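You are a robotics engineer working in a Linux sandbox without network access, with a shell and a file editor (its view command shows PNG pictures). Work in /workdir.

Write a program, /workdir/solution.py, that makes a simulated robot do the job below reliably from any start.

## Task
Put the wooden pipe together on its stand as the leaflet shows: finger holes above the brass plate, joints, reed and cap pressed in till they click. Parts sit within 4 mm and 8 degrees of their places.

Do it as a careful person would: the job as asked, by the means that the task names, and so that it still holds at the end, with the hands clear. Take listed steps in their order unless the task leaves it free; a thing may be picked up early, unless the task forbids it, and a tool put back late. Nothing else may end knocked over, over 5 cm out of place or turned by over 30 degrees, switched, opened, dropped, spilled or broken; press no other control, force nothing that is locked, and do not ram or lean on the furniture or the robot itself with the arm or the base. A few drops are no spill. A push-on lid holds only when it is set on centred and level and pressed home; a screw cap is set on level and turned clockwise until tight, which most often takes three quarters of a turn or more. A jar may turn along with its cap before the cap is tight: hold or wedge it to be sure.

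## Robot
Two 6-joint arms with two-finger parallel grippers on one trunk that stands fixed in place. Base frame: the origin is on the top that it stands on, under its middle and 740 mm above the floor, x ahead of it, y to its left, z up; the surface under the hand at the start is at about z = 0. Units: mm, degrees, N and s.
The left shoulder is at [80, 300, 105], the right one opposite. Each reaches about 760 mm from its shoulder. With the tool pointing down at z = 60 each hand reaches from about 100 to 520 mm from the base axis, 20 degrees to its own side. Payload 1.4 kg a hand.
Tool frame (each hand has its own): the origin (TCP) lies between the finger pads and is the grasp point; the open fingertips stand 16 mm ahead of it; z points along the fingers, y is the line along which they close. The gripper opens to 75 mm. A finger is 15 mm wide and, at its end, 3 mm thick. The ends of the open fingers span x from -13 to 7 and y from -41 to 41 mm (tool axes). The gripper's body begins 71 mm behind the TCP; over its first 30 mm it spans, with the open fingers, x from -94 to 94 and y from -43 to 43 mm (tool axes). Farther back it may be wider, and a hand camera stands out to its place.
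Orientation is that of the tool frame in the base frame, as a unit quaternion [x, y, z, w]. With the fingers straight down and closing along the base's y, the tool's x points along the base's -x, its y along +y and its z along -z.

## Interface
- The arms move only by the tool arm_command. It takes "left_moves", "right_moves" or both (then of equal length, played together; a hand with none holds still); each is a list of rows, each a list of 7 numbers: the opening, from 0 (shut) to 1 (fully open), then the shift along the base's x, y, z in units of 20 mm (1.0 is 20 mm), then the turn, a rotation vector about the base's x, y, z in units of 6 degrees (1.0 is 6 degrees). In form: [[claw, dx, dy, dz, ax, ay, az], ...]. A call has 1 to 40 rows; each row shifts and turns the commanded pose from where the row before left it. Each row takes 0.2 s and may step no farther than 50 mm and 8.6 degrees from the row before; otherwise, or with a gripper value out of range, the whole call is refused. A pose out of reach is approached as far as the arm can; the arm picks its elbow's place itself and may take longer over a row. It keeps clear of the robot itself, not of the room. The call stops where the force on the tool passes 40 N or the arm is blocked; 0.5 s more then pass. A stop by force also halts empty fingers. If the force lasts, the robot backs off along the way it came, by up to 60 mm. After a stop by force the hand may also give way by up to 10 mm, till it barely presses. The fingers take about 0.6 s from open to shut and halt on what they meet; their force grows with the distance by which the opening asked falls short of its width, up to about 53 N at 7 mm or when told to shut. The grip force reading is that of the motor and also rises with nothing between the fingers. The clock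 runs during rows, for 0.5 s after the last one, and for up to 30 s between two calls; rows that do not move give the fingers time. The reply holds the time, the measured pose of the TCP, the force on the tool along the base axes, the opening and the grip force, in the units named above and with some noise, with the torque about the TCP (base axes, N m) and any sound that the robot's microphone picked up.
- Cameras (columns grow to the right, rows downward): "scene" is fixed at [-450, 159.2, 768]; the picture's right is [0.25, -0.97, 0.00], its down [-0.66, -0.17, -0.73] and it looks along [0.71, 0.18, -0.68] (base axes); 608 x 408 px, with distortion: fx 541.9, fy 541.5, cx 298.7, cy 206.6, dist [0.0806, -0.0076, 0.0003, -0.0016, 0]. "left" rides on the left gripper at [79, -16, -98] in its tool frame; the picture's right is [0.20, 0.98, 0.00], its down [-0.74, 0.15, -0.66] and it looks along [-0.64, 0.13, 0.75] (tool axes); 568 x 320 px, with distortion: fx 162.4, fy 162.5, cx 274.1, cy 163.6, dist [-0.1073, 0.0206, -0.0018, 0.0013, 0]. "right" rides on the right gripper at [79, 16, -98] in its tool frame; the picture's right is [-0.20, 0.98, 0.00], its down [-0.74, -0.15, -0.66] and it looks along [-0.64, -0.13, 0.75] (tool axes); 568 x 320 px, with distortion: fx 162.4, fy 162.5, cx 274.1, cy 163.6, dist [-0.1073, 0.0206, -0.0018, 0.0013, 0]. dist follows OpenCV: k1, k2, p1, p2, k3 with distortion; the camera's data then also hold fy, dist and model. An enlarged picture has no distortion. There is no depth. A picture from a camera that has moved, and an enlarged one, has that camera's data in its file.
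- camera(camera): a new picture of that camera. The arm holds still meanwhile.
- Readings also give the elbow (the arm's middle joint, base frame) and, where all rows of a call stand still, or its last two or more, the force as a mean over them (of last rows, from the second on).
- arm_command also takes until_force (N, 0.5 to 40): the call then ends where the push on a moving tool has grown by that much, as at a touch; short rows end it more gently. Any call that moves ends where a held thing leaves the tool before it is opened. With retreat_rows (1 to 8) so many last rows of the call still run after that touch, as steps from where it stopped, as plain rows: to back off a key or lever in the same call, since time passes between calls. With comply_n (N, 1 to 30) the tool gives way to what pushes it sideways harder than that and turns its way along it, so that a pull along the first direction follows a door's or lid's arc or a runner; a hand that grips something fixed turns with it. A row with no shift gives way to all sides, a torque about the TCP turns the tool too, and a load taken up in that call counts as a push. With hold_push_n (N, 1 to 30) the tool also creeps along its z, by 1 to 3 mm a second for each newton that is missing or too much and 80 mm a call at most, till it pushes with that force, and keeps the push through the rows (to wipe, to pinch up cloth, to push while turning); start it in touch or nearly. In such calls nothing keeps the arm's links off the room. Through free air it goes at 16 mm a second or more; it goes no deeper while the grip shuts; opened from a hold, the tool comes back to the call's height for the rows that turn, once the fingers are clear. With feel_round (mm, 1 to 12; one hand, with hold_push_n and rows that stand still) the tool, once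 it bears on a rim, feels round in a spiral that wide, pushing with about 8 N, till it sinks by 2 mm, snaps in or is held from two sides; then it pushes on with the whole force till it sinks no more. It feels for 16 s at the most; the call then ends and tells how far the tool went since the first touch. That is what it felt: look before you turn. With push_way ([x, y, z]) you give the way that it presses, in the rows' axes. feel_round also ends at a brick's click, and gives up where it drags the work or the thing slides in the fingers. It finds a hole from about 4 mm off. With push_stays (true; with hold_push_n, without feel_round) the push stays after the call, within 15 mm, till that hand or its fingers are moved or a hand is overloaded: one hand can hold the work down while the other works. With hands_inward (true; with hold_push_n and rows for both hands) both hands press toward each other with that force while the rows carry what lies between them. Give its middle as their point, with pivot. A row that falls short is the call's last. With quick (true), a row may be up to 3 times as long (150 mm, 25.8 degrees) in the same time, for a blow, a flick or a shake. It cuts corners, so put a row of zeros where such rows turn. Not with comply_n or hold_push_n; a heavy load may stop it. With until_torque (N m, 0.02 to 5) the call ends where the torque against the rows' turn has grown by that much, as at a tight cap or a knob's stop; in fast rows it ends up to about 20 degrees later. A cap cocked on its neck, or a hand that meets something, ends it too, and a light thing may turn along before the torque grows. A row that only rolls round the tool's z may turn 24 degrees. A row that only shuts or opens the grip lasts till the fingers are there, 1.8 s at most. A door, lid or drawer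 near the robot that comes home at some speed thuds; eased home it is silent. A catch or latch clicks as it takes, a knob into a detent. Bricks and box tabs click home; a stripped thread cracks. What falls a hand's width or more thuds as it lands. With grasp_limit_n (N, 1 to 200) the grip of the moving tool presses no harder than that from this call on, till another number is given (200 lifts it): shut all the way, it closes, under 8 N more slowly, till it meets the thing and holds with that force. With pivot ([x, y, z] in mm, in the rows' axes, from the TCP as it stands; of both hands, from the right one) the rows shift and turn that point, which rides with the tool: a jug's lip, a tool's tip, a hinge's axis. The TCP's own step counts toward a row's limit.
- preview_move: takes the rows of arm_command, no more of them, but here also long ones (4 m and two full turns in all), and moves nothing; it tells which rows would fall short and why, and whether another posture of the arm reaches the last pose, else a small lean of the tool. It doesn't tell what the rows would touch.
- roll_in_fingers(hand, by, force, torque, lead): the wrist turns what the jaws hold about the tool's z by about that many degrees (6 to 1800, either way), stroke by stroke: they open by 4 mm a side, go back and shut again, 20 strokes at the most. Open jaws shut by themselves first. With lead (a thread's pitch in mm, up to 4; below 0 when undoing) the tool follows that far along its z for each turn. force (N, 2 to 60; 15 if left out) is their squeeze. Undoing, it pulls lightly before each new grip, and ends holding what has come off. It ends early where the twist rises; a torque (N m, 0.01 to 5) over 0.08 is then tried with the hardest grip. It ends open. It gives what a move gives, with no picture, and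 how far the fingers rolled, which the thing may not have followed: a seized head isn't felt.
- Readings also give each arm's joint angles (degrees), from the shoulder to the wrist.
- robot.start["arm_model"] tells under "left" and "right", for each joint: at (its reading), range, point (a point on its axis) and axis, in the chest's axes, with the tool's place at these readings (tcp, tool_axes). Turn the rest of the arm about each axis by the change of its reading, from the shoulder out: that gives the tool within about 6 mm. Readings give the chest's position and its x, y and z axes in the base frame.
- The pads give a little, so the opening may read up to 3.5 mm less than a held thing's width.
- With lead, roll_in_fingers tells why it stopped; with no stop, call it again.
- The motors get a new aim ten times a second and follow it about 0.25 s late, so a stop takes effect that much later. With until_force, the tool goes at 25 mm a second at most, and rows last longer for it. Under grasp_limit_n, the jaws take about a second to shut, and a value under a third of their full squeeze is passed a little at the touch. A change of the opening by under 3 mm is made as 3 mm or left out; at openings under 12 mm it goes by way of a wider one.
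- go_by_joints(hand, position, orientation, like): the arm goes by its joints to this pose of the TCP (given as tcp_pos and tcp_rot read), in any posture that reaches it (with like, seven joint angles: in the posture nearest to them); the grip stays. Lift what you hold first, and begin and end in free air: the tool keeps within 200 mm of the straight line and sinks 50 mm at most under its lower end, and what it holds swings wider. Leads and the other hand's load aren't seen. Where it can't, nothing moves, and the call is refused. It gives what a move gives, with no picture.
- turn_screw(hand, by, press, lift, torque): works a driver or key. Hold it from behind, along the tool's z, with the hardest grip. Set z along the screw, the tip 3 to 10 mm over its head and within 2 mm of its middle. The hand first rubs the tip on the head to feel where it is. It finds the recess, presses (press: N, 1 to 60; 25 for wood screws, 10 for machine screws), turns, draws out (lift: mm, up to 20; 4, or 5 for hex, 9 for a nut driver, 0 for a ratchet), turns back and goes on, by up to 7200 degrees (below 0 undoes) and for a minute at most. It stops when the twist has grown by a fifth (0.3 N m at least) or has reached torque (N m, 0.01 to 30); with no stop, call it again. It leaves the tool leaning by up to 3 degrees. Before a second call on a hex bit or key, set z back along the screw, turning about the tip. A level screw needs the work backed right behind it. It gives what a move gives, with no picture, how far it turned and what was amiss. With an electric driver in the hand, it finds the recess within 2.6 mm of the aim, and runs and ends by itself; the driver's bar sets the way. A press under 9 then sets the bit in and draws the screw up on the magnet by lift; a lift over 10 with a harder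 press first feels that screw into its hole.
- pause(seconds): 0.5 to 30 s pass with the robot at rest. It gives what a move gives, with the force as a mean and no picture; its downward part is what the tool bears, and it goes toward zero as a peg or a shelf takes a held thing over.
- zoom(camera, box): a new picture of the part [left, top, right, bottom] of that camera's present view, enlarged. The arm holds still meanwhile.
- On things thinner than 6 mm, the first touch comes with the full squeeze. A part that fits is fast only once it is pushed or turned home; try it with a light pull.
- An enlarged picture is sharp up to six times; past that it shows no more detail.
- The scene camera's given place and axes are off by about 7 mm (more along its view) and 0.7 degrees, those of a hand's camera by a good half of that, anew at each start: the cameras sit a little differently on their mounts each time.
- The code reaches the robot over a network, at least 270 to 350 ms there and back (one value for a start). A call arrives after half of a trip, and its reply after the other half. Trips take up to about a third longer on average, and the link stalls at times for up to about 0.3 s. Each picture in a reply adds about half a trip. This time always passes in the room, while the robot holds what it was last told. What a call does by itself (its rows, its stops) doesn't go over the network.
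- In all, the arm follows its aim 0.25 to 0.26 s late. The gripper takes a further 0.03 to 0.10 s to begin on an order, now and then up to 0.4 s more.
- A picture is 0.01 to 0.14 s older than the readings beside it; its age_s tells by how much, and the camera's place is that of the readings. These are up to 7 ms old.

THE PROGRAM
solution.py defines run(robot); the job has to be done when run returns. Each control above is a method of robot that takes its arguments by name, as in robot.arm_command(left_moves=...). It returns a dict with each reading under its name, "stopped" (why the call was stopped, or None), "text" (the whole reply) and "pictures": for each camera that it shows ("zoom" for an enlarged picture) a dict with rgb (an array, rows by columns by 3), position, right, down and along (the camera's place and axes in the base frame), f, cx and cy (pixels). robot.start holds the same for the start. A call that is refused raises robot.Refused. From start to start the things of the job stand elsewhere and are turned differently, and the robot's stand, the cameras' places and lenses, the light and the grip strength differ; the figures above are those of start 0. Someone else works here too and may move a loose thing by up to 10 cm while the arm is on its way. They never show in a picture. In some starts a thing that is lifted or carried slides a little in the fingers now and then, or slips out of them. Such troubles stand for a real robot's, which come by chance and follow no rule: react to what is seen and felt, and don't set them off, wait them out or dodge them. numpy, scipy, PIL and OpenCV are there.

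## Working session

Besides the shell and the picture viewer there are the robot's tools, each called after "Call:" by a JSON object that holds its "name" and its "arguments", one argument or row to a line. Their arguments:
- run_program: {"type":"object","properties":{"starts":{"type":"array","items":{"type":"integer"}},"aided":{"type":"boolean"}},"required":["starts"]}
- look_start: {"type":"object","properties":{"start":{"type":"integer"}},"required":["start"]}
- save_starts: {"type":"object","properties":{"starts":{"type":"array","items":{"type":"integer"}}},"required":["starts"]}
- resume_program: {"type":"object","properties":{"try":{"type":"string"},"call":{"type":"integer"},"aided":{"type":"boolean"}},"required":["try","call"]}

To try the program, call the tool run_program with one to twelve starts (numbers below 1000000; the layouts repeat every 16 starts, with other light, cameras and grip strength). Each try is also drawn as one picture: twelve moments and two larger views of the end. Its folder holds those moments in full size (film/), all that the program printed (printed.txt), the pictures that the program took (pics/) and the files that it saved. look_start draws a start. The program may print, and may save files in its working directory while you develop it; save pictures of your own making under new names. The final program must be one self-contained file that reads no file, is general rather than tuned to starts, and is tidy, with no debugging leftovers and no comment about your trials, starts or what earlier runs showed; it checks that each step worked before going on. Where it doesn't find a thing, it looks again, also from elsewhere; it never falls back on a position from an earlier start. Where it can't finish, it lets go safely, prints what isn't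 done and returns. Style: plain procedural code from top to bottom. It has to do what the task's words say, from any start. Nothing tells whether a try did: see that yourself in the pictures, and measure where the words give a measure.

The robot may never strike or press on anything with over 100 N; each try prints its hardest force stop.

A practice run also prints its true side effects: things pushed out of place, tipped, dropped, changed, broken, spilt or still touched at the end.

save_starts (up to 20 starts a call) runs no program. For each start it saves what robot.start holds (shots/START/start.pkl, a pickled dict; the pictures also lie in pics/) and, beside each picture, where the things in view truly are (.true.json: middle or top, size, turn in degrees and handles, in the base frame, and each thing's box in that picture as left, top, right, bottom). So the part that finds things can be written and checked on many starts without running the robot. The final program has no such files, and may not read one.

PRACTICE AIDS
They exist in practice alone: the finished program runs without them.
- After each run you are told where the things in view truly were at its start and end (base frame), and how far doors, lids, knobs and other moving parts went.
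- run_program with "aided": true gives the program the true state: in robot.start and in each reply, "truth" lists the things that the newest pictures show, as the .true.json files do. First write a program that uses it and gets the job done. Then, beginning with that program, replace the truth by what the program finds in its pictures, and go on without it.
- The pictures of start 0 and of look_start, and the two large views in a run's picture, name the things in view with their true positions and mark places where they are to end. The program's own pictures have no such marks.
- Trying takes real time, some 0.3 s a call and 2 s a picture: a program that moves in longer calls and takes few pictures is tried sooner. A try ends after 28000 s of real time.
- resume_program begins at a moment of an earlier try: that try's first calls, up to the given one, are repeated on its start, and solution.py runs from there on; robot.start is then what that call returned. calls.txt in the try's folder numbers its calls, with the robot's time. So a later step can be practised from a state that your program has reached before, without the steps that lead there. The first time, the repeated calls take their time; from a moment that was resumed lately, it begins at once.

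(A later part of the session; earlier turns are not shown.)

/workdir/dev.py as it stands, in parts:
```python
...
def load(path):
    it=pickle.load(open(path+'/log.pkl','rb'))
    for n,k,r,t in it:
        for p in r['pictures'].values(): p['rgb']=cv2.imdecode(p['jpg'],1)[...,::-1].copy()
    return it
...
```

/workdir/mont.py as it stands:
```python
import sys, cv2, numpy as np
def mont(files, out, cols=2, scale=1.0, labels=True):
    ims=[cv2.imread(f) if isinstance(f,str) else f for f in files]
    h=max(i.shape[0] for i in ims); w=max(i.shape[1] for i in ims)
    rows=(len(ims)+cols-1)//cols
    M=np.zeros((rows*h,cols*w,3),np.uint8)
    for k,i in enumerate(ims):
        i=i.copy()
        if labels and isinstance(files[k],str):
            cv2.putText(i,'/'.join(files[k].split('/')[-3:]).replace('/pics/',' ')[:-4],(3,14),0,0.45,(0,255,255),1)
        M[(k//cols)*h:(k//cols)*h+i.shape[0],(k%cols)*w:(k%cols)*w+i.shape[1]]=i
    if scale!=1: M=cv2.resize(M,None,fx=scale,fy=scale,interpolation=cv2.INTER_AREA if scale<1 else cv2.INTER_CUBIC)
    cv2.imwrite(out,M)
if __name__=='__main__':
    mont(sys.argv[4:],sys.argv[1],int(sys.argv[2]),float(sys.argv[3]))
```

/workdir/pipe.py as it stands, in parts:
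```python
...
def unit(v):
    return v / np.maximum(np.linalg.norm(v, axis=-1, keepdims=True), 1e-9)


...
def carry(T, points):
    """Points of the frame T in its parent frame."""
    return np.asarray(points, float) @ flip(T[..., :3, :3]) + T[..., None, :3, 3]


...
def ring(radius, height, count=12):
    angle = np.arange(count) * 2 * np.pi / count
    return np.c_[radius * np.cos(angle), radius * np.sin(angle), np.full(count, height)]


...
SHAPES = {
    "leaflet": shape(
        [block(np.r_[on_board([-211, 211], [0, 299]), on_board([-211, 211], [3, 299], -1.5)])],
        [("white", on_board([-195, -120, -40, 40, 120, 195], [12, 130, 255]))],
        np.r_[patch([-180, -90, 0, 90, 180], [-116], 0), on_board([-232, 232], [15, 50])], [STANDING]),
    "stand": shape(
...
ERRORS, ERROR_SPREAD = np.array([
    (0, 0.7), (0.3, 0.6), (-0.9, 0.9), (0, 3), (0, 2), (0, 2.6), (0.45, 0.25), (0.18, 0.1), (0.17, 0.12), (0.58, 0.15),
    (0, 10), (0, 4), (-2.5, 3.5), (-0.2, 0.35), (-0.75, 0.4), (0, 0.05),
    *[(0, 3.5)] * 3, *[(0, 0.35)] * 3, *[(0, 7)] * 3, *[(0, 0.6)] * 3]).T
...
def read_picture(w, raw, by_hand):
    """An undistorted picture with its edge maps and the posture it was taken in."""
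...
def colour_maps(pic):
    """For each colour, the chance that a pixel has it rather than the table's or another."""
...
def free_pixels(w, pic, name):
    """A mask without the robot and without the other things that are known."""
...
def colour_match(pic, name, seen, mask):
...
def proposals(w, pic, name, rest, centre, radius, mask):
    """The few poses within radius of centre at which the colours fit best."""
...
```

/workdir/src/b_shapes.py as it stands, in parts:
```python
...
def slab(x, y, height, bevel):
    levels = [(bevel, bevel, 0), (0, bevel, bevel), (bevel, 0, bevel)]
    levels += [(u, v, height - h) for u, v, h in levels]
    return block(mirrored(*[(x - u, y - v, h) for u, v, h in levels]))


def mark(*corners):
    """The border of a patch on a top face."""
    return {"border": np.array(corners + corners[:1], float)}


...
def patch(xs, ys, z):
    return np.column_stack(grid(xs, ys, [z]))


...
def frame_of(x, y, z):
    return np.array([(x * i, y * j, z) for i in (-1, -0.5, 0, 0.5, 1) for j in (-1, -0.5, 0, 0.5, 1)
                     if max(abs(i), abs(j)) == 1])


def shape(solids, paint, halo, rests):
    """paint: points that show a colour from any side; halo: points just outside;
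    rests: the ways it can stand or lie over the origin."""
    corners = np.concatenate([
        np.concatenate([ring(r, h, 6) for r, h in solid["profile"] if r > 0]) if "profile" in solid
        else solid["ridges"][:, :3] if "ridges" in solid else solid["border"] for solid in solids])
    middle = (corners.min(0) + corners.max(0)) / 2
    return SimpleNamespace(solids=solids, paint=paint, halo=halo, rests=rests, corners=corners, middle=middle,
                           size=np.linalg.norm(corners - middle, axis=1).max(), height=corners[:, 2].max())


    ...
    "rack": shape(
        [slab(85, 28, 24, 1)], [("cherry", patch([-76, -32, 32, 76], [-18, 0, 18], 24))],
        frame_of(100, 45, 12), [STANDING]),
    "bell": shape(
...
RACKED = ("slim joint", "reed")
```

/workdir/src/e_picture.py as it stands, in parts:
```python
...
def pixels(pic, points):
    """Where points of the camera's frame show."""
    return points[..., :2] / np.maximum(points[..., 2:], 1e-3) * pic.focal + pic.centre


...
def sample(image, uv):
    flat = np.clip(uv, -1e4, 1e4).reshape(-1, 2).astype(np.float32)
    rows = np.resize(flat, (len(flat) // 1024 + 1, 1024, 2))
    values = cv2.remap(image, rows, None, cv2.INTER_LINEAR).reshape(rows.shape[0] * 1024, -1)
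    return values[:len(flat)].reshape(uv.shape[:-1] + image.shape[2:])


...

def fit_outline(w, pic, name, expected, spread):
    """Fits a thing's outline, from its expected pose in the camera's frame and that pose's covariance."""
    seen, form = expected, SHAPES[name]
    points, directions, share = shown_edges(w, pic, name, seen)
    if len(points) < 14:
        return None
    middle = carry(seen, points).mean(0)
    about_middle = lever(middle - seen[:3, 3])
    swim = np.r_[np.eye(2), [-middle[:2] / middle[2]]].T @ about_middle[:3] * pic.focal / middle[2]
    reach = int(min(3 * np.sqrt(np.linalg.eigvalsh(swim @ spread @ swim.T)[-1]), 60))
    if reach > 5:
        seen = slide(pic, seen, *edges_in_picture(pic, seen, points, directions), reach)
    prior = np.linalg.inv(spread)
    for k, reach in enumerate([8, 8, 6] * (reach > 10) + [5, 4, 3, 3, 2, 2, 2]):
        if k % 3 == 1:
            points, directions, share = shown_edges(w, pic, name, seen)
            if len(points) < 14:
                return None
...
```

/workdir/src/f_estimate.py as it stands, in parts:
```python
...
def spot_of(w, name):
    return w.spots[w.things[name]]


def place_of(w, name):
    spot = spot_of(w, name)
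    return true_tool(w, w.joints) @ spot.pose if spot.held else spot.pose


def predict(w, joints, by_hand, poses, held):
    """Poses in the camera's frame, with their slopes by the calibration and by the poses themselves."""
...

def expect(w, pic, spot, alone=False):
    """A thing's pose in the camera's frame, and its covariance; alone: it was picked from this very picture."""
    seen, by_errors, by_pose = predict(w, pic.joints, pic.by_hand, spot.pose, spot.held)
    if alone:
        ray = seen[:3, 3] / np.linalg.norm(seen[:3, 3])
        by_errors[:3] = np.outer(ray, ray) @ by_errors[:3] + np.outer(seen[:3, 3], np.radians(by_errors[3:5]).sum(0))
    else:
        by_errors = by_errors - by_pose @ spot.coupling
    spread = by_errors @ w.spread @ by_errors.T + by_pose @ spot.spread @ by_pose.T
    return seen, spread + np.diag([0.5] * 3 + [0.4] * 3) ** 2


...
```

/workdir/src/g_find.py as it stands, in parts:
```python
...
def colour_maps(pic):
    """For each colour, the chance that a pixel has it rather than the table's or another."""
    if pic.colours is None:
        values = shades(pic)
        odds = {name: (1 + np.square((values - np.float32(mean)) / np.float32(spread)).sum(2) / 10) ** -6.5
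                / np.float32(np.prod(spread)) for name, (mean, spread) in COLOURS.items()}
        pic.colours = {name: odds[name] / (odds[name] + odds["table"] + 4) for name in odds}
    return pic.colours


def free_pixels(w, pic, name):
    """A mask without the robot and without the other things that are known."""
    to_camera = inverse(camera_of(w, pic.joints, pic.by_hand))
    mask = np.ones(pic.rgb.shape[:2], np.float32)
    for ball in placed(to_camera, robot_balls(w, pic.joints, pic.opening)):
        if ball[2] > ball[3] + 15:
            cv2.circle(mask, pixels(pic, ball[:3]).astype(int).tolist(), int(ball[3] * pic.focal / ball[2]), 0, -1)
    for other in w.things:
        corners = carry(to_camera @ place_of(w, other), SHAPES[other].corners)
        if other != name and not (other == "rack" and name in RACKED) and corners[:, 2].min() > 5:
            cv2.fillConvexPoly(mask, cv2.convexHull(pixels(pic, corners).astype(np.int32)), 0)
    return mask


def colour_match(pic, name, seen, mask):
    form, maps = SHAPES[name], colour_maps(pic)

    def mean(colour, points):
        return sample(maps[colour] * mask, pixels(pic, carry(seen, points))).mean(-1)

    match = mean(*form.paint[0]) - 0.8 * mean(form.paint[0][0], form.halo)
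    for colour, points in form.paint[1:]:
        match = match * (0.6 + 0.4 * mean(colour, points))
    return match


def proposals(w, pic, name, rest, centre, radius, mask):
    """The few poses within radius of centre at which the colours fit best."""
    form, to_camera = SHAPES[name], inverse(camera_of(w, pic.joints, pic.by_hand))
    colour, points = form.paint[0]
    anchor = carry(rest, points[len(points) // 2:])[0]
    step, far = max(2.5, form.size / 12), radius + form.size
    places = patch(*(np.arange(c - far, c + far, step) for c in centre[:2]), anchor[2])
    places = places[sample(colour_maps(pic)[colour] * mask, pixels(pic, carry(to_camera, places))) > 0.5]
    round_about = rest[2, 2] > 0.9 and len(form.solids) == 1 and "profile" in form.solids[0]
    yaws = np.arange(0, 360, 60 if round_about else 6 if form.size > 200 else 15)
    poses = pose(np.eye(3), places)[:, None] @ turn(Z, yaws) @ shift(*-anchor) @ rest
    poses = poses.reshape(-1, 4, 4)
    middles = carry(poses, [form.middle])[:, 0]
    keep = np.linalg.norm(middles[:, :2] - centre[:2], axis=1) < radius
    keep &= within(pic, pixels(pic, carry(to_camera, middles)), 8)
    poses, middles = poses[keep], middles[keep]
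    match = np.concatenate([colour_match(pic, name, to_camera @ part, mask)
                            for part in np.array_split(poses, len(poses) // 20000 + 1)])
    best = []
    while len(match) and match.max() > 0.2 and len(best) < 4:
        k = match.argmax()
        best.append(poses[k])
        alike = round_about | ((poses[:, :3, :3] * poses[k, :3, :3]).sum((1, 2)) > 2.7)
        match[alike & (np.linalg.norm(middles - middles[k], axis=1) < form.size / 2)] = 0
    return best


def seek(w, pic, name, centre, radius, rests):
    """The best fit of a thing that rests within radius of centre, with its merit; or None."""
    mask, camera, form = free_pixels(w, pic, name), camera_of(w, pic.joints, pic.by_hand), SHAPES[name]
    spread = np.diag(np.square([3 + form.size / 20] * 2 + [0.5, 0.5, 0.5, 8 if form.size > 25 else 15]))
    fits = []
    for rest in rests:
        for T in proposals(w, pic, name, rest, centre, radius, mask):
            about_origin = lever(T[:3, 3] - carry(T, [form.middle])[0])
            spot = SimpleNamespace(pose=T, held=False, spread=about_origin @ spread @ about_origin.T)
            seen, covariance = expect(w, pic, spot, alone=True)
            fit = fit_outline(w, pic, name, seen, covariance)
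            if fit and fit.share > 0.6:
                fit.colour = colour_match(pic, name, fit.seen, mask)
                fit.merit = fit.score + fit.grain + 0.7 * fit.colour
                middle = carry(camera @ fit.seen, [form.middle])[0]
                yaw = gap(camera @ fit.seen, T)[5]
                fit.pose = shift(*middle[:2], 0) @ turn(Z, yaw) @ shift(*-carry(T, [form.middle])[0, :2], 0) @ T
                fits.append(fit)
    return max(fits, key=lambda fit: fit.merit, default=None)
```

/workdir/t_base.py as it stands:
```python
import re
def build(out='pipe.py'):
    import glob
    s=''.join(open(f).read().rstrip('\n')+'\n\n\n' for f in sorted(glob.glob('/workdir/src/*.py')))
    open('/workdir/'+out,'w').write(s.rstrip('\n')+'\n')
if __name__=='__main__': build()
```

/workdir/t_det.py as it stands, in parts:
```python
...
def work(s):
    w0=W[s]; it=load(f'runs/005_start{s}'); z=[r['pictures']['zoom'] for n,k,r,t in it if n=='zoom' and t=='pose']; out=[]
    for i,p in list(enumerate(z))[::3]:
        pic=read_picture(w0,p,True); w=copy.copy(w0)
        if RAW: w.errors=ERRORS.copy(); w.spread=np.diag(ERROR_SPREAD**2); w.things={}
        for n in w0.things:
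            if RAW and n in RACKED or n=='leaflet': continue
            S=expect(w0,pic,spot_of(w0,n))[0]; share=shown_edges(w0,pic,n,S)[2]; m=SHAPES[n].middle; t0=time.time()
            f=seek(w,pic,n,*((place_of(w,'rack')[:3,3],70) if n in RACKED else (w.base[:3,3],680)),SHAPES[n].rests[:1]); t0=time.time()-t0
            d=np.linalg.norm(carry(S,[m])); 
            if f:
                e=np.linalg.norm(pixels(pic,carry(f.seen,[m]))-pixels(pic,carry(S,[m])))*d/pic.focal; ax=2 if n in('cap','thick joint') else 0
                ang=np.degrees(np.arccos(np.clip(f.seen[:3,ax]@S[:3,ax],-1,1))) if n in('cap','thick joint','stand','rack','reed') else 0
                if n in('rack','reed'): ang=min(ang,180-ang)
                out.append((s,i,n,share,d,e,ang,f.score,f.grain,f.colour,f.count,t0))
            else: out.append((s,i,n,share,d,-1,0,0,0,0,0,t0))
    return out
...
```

View /workdir/tmp/m.png

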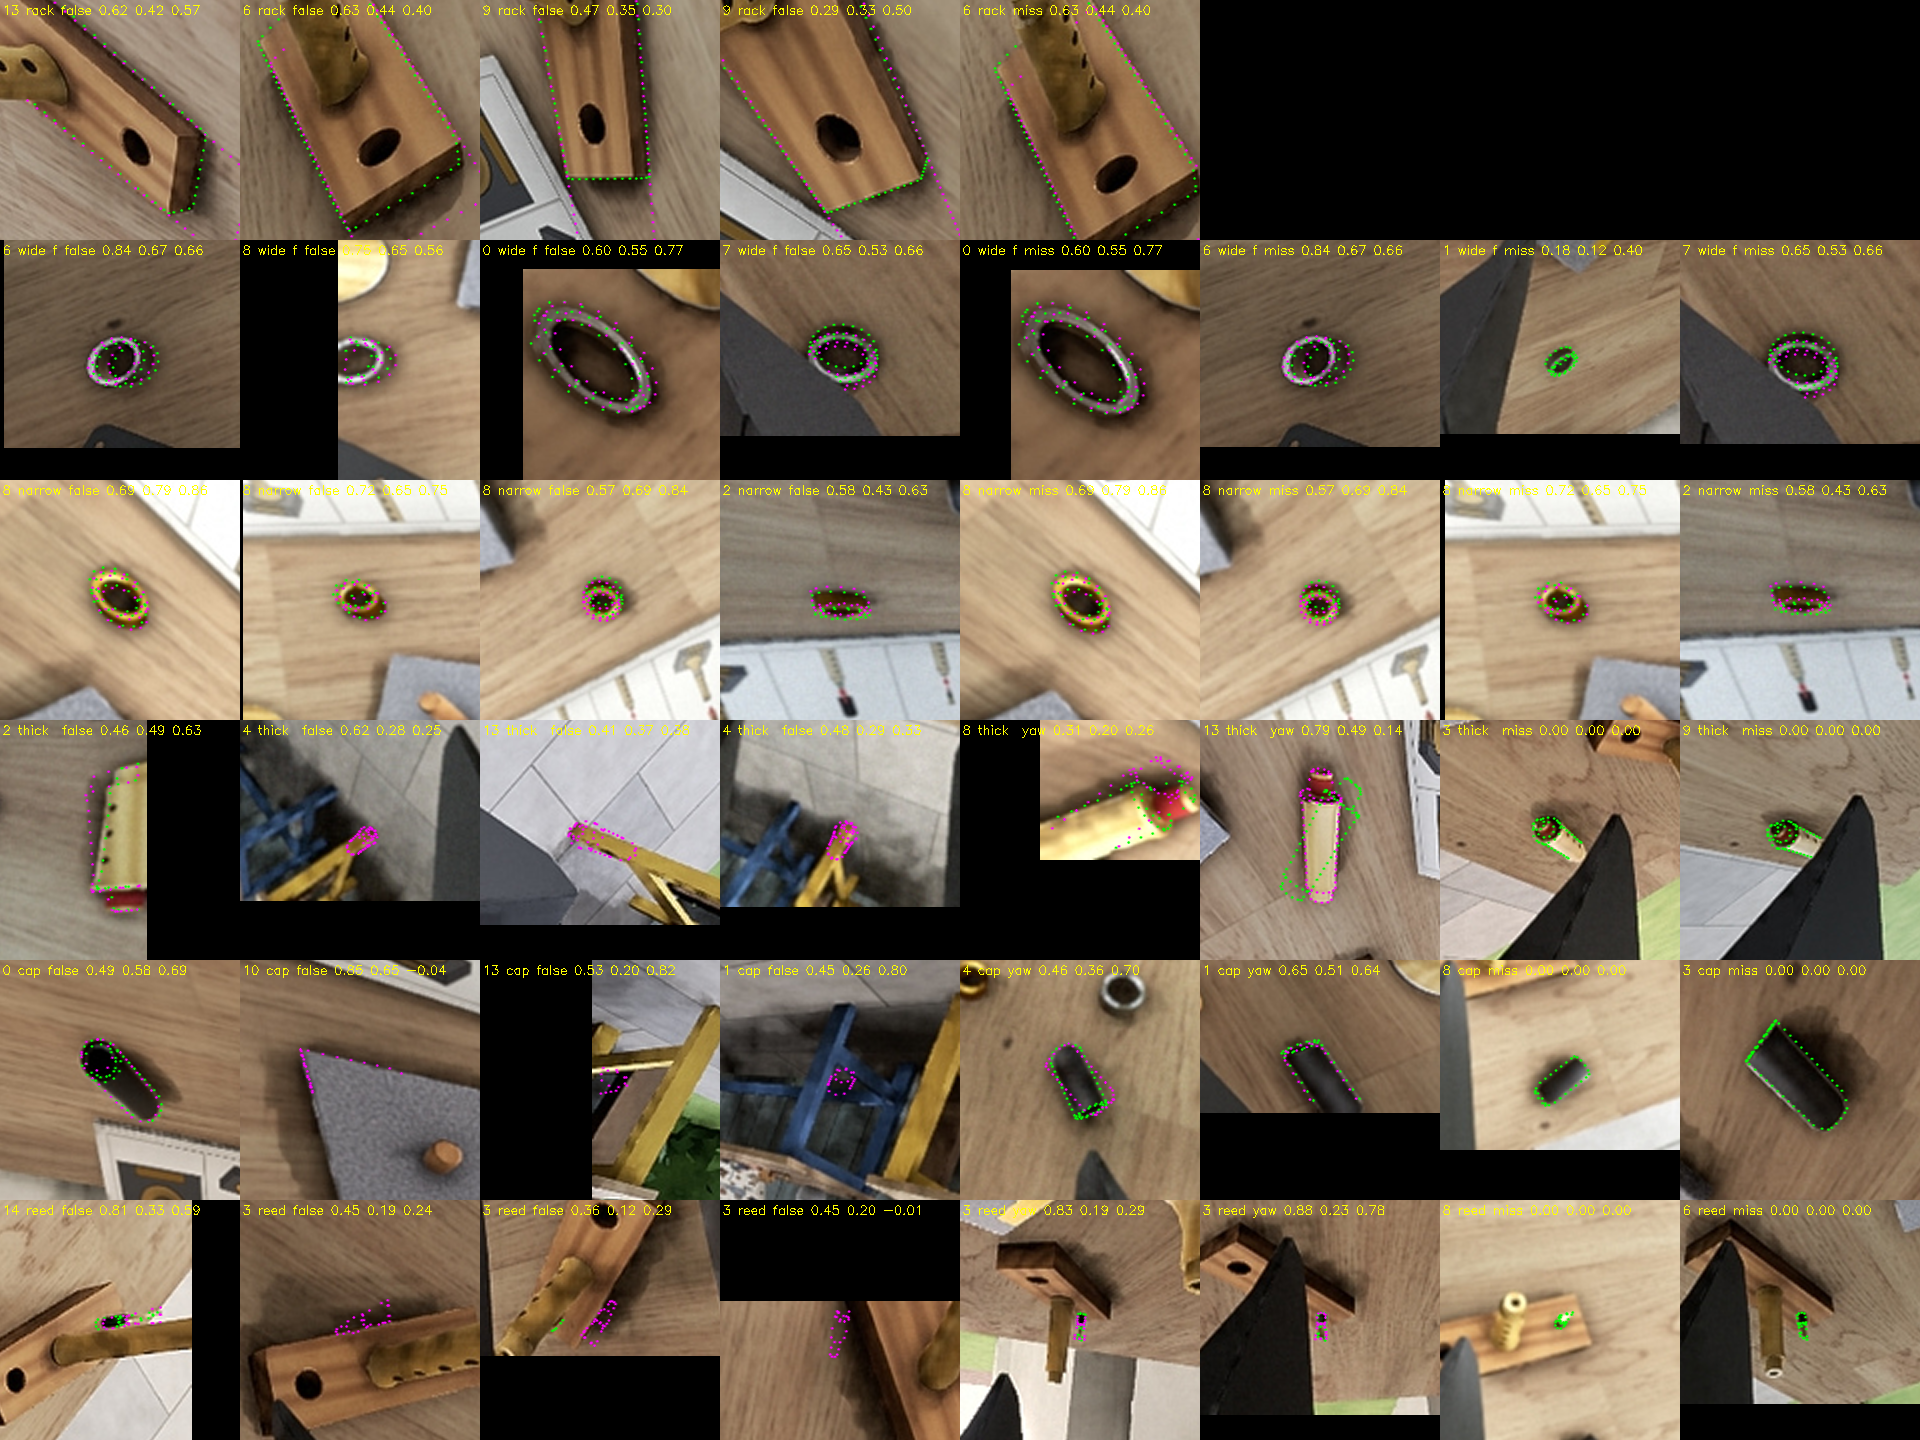

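```bash
cd /workdir; cat > t_d.py <<'E'
from t_util import *
W=pickle.load(open('tmp/W.pkl','rb')); O=pickle.load(open('tmp/det.pkl','rb')); ims=[]
np.set_printoptions(precision=2)
for o in [o for o in O if o[2]=='cap' and o[3]>.8 and o[5]<0][::4][:4]:
    s,i,n=o[:3]; w=W[s]; z=[r['pictures']['zoom'] for _,k,r,t in load(f'runs/005_start{s}') if _=='zoom' and t=='pose']
    pic=read_picture(w,z[i],True); m=free_pixels(w,pic,n); S=expect(w,pic,spot_of(w,n))[0]
    pr=proposals(w,pic,n,SHAPES[n].rests[0],w.base[:3,3],680,m)
    print(s,colour_match(pic,n,S,m),place_of(w,n)[:3,3],[p[:3,3] for p in pr])
    ims+=[pic.rgb[...,::-1],np.dstack([colour_maps(pic)['black']*255,m*100,colour_maps(pic)['table']*255]).astype(np.uint8)]
mont(ims,'tmp/m.png',4,.7)
E
OMP_NUM_THREADS=1 python3 t_d.py
```

```text
8 0.7621331 [ 337.36 -585.61   11.95] [array([  95.89, -280.61,   12.00]), array([  95.89, -227.61,   12.00]), array([  98.39, -265.61,   12.00]), array([  98.39, -212.61,   12.00])]
6 0.7127081 [ 269.66 -315.92   11.82] [array([ 366.53, -631.01,   12.00]), array([ 380.25, -682.21,   12.00]), array([ 100.89, -390.61,   12.00]), array([ 100.89, -337.61,   12.00])]
7 0.6377939 [ 218.71 -234.09   11.85] [array([ 446.64, -542.06,   12.00]), array([ 420.14, -496.16,   12.00]), array([ 487.75, -624.71,   12.00]), array([ 474.03, -573.51,   12.00])]
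14 0.73690546 [ 214.53 -239.64   11.45] [array([-28.11, 313.39,  12.00]), array([  24.89,  313.39,   12.00]), array([ 156.49,  266.53,   12.00]), array([ 105.29,  280.25,   12.00])]
```

View /workdir/tmp/m.png

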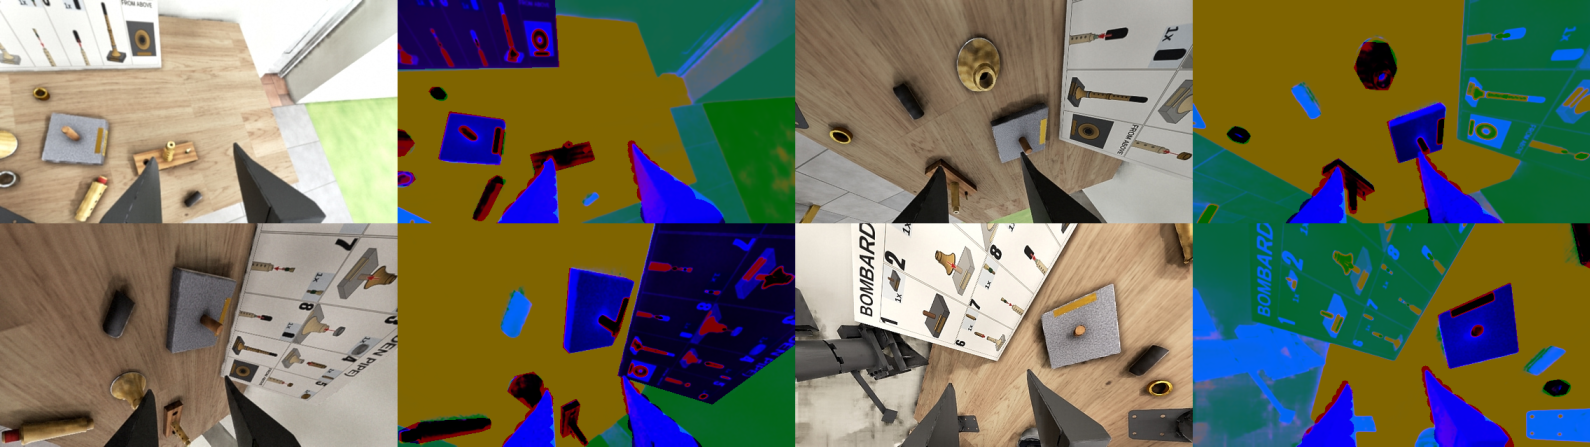

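```bash
cd /workdir; python3 - <<'E'
s=open('src/f_estimate.py').read()
a=s.index('def expect('); b=s.index('    spread = by_errors @ w.spread')
s=s[:a]+'''def expect(w, pic, spot):
    """A thing's pose in the camera's frame, and its covariance."""
    seen, by_errors, by_pose = predict(w, pic.joints, pic.by_hand, spot.pose, spot.held)
    by_errors = by_errors - by_pose @ spot.coupling
'''+s[b:]
open('src/f_estimate.py','w').write(s)
s=open('src/e_picture.py').read()
s=s.replace("def fit_outline(w, pic, name, expected, spread):","def fit_outline(w, pic, name, expected, spread, farthest=60):").replace("[-1]), 60))","[-1]), farthest))")
open('src/e_picture.py','w').write(s)
s=open('src/g_find.py').read()
a=s.index('    for other in w.things:'); b=s.index('def proposals')
s=s[:a]+'''    for other in w.things:
        corners = carry(to_camera @ place_of(w, other), SHAPES[other].corners)
        corners = corners[corners[:, 2] > 10]
        if other != name and not (other == "rack" and name in RACKED) and len(corners):
            cv2.fillConvexPoly(mask, cv2.convexHull(pixels(pic, corners).astype(np.int32)), 0)
    return mask


def colour_match(pic, name, seen, mask):
    """How well a pose has the thing's colours inside and the table's around it."""
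    form, maps = SHAPES[name], colour_maps(pic)

    def mean(image, points):
        return sample(image * mask, pixels(pic, carry(seen, points))).mean(-1)

    colour, points = form.paint[0]
    match = mean(maps[colour], points) * (0.4 + 0.6 * mean(maps["table"] * (1 - maps[colour]), form.halo)
                                          - 0.4 * mean(maps[colour], form.halo))
    for colour, points in form.paint[1:]:
        match = match * (0.6 + 0.4 * mean(maps[colour], points))
    return match


'''+s[b:]
s=s.replace("odds[name] / (odds[name] + odds[\"table\"] + 4) for name in odds}","odds[name] / (odds[name] + odds[\"table\"] * (name != \"table\") + 4) for name in odds}")
s=s.replace('''            spot = SimpleNamespace(pose=T, held=False, spread=about_origin @ spread @ about_origin.T)
            seen, covariance = expect(w, pic, spot, alone=True)
            fit = fit_outline(w, pic, name, seen, covariance)
''','''            spot = SimpleNamespace(pose=T, held=False, spread=about_origin @ spread @ about_origin.T,
                                   coupling=np.zeros((6, len(ERRORS))))
            fit = fit_outline(w, pic, name, *expect(w, pic, spot), farthest=12)
''').replace("match.max() > 0.2","match.max() > 0.15")
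open('src/g_find.py','w').write(s)
s=open('src/b_shapes.py').read()
s=s.replace('''        else solid["ridges"][:, :3] if "ridges" in solid else solid["border"] for solid in solids])''','''        else np.linspace(solid["ridges"][:, :3], solid["ridges"][:, 3:6], 5).reshape(-1, 3)
        for solid in solids if "border" not in solid])''')
s=s.replace('''[slab(85, 28, 24, 1)], [("cherry"''','''[slab(85, 28, 24, 1), mark(*ring(9.5, 24.1) - [58, 0, 0])],
        [("cherry"''').replace("patch([-76, -32, 32, 76], [-18, 0, 18], 24)","patch([-78, -32, 32, 78], [-18, 0, 18], 24)").replace("frame_of(100, 45, 12)","np.r_[frame_of(100, 45, 12), patch([-98, 98], [-12, 12], 24)]")
open('src/b_shapes.py','w').write(s)
s=open('t_det.py').read()
s=s.replace("e=np.linalg.norm(pixels(pic,carry(f.seen,[m]))-pixels(pic,carry(S,[m])))*d/pic.focal","e=np.linalg.norm(unit(carry(f.seen,[m]))-unit(carry(S,[m])))*d").replace("680","620")
open('t_det.py','w').write(s)
E
python3 t_base.py; OMP_NUM_THREADS=1 python3 t_det.py cal
```

```text
stand           vis 172 found 172 wrong yaw 3 merit [ 1.74  1.89  2.03] false [] t 0.23
rack            vis 46 found 45 wrong yaw 1 merit [ 0.93  1.14  1.66] false [ 1.24  0.91  0.85  0.73  0.68  0.68] t 0.06
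bell            vis 62 found 62 wrong yaw 0 merit [ 1.36  1.60  1.78] false [ 0.76  0.70  0.63  0.61  0.60  0.60] t 0.09
wide ferrule    vis 54 found 52 wrong yaw 0 merit [ 1.30  1.49  1.69] false [ 1.60  1.56  1.00  0.98  0.95  0.94] t 0.17
thick joint     vis 72 found 68 wrong yaw 17 merit [ 0.93  1.24  1.45] false [ 1.04  0.89  0.88  0.87  0.83  0.80] t 0.08
narrow ferrule  vis 49 found 47 wrong yaw 0 merit [ 1.56  1.72  1.87] false [ 1.80  1.44  1.36  1.07  0.98  0.91] t 0.05
slim joint      vis 48 found 46 wrong yaw 0 merit [ 0.94  1.08  1.29] false [ 1.09  0.99  0.94  0.79  0.75  0.74] t 0.04
reed            vis 33 found 24 wrong yaw 17 merit [ 1.00  1.19  1.34] false [ 0.67  0.67  0.65  0.53  0.39] t 0.02
cap             vis 64 found 64 wrong yaw 22 merit [ 1.08  1.39  1.61] false [ 1.16  1.08  1.07  1.04  1.03  1.02] t 0.16
```

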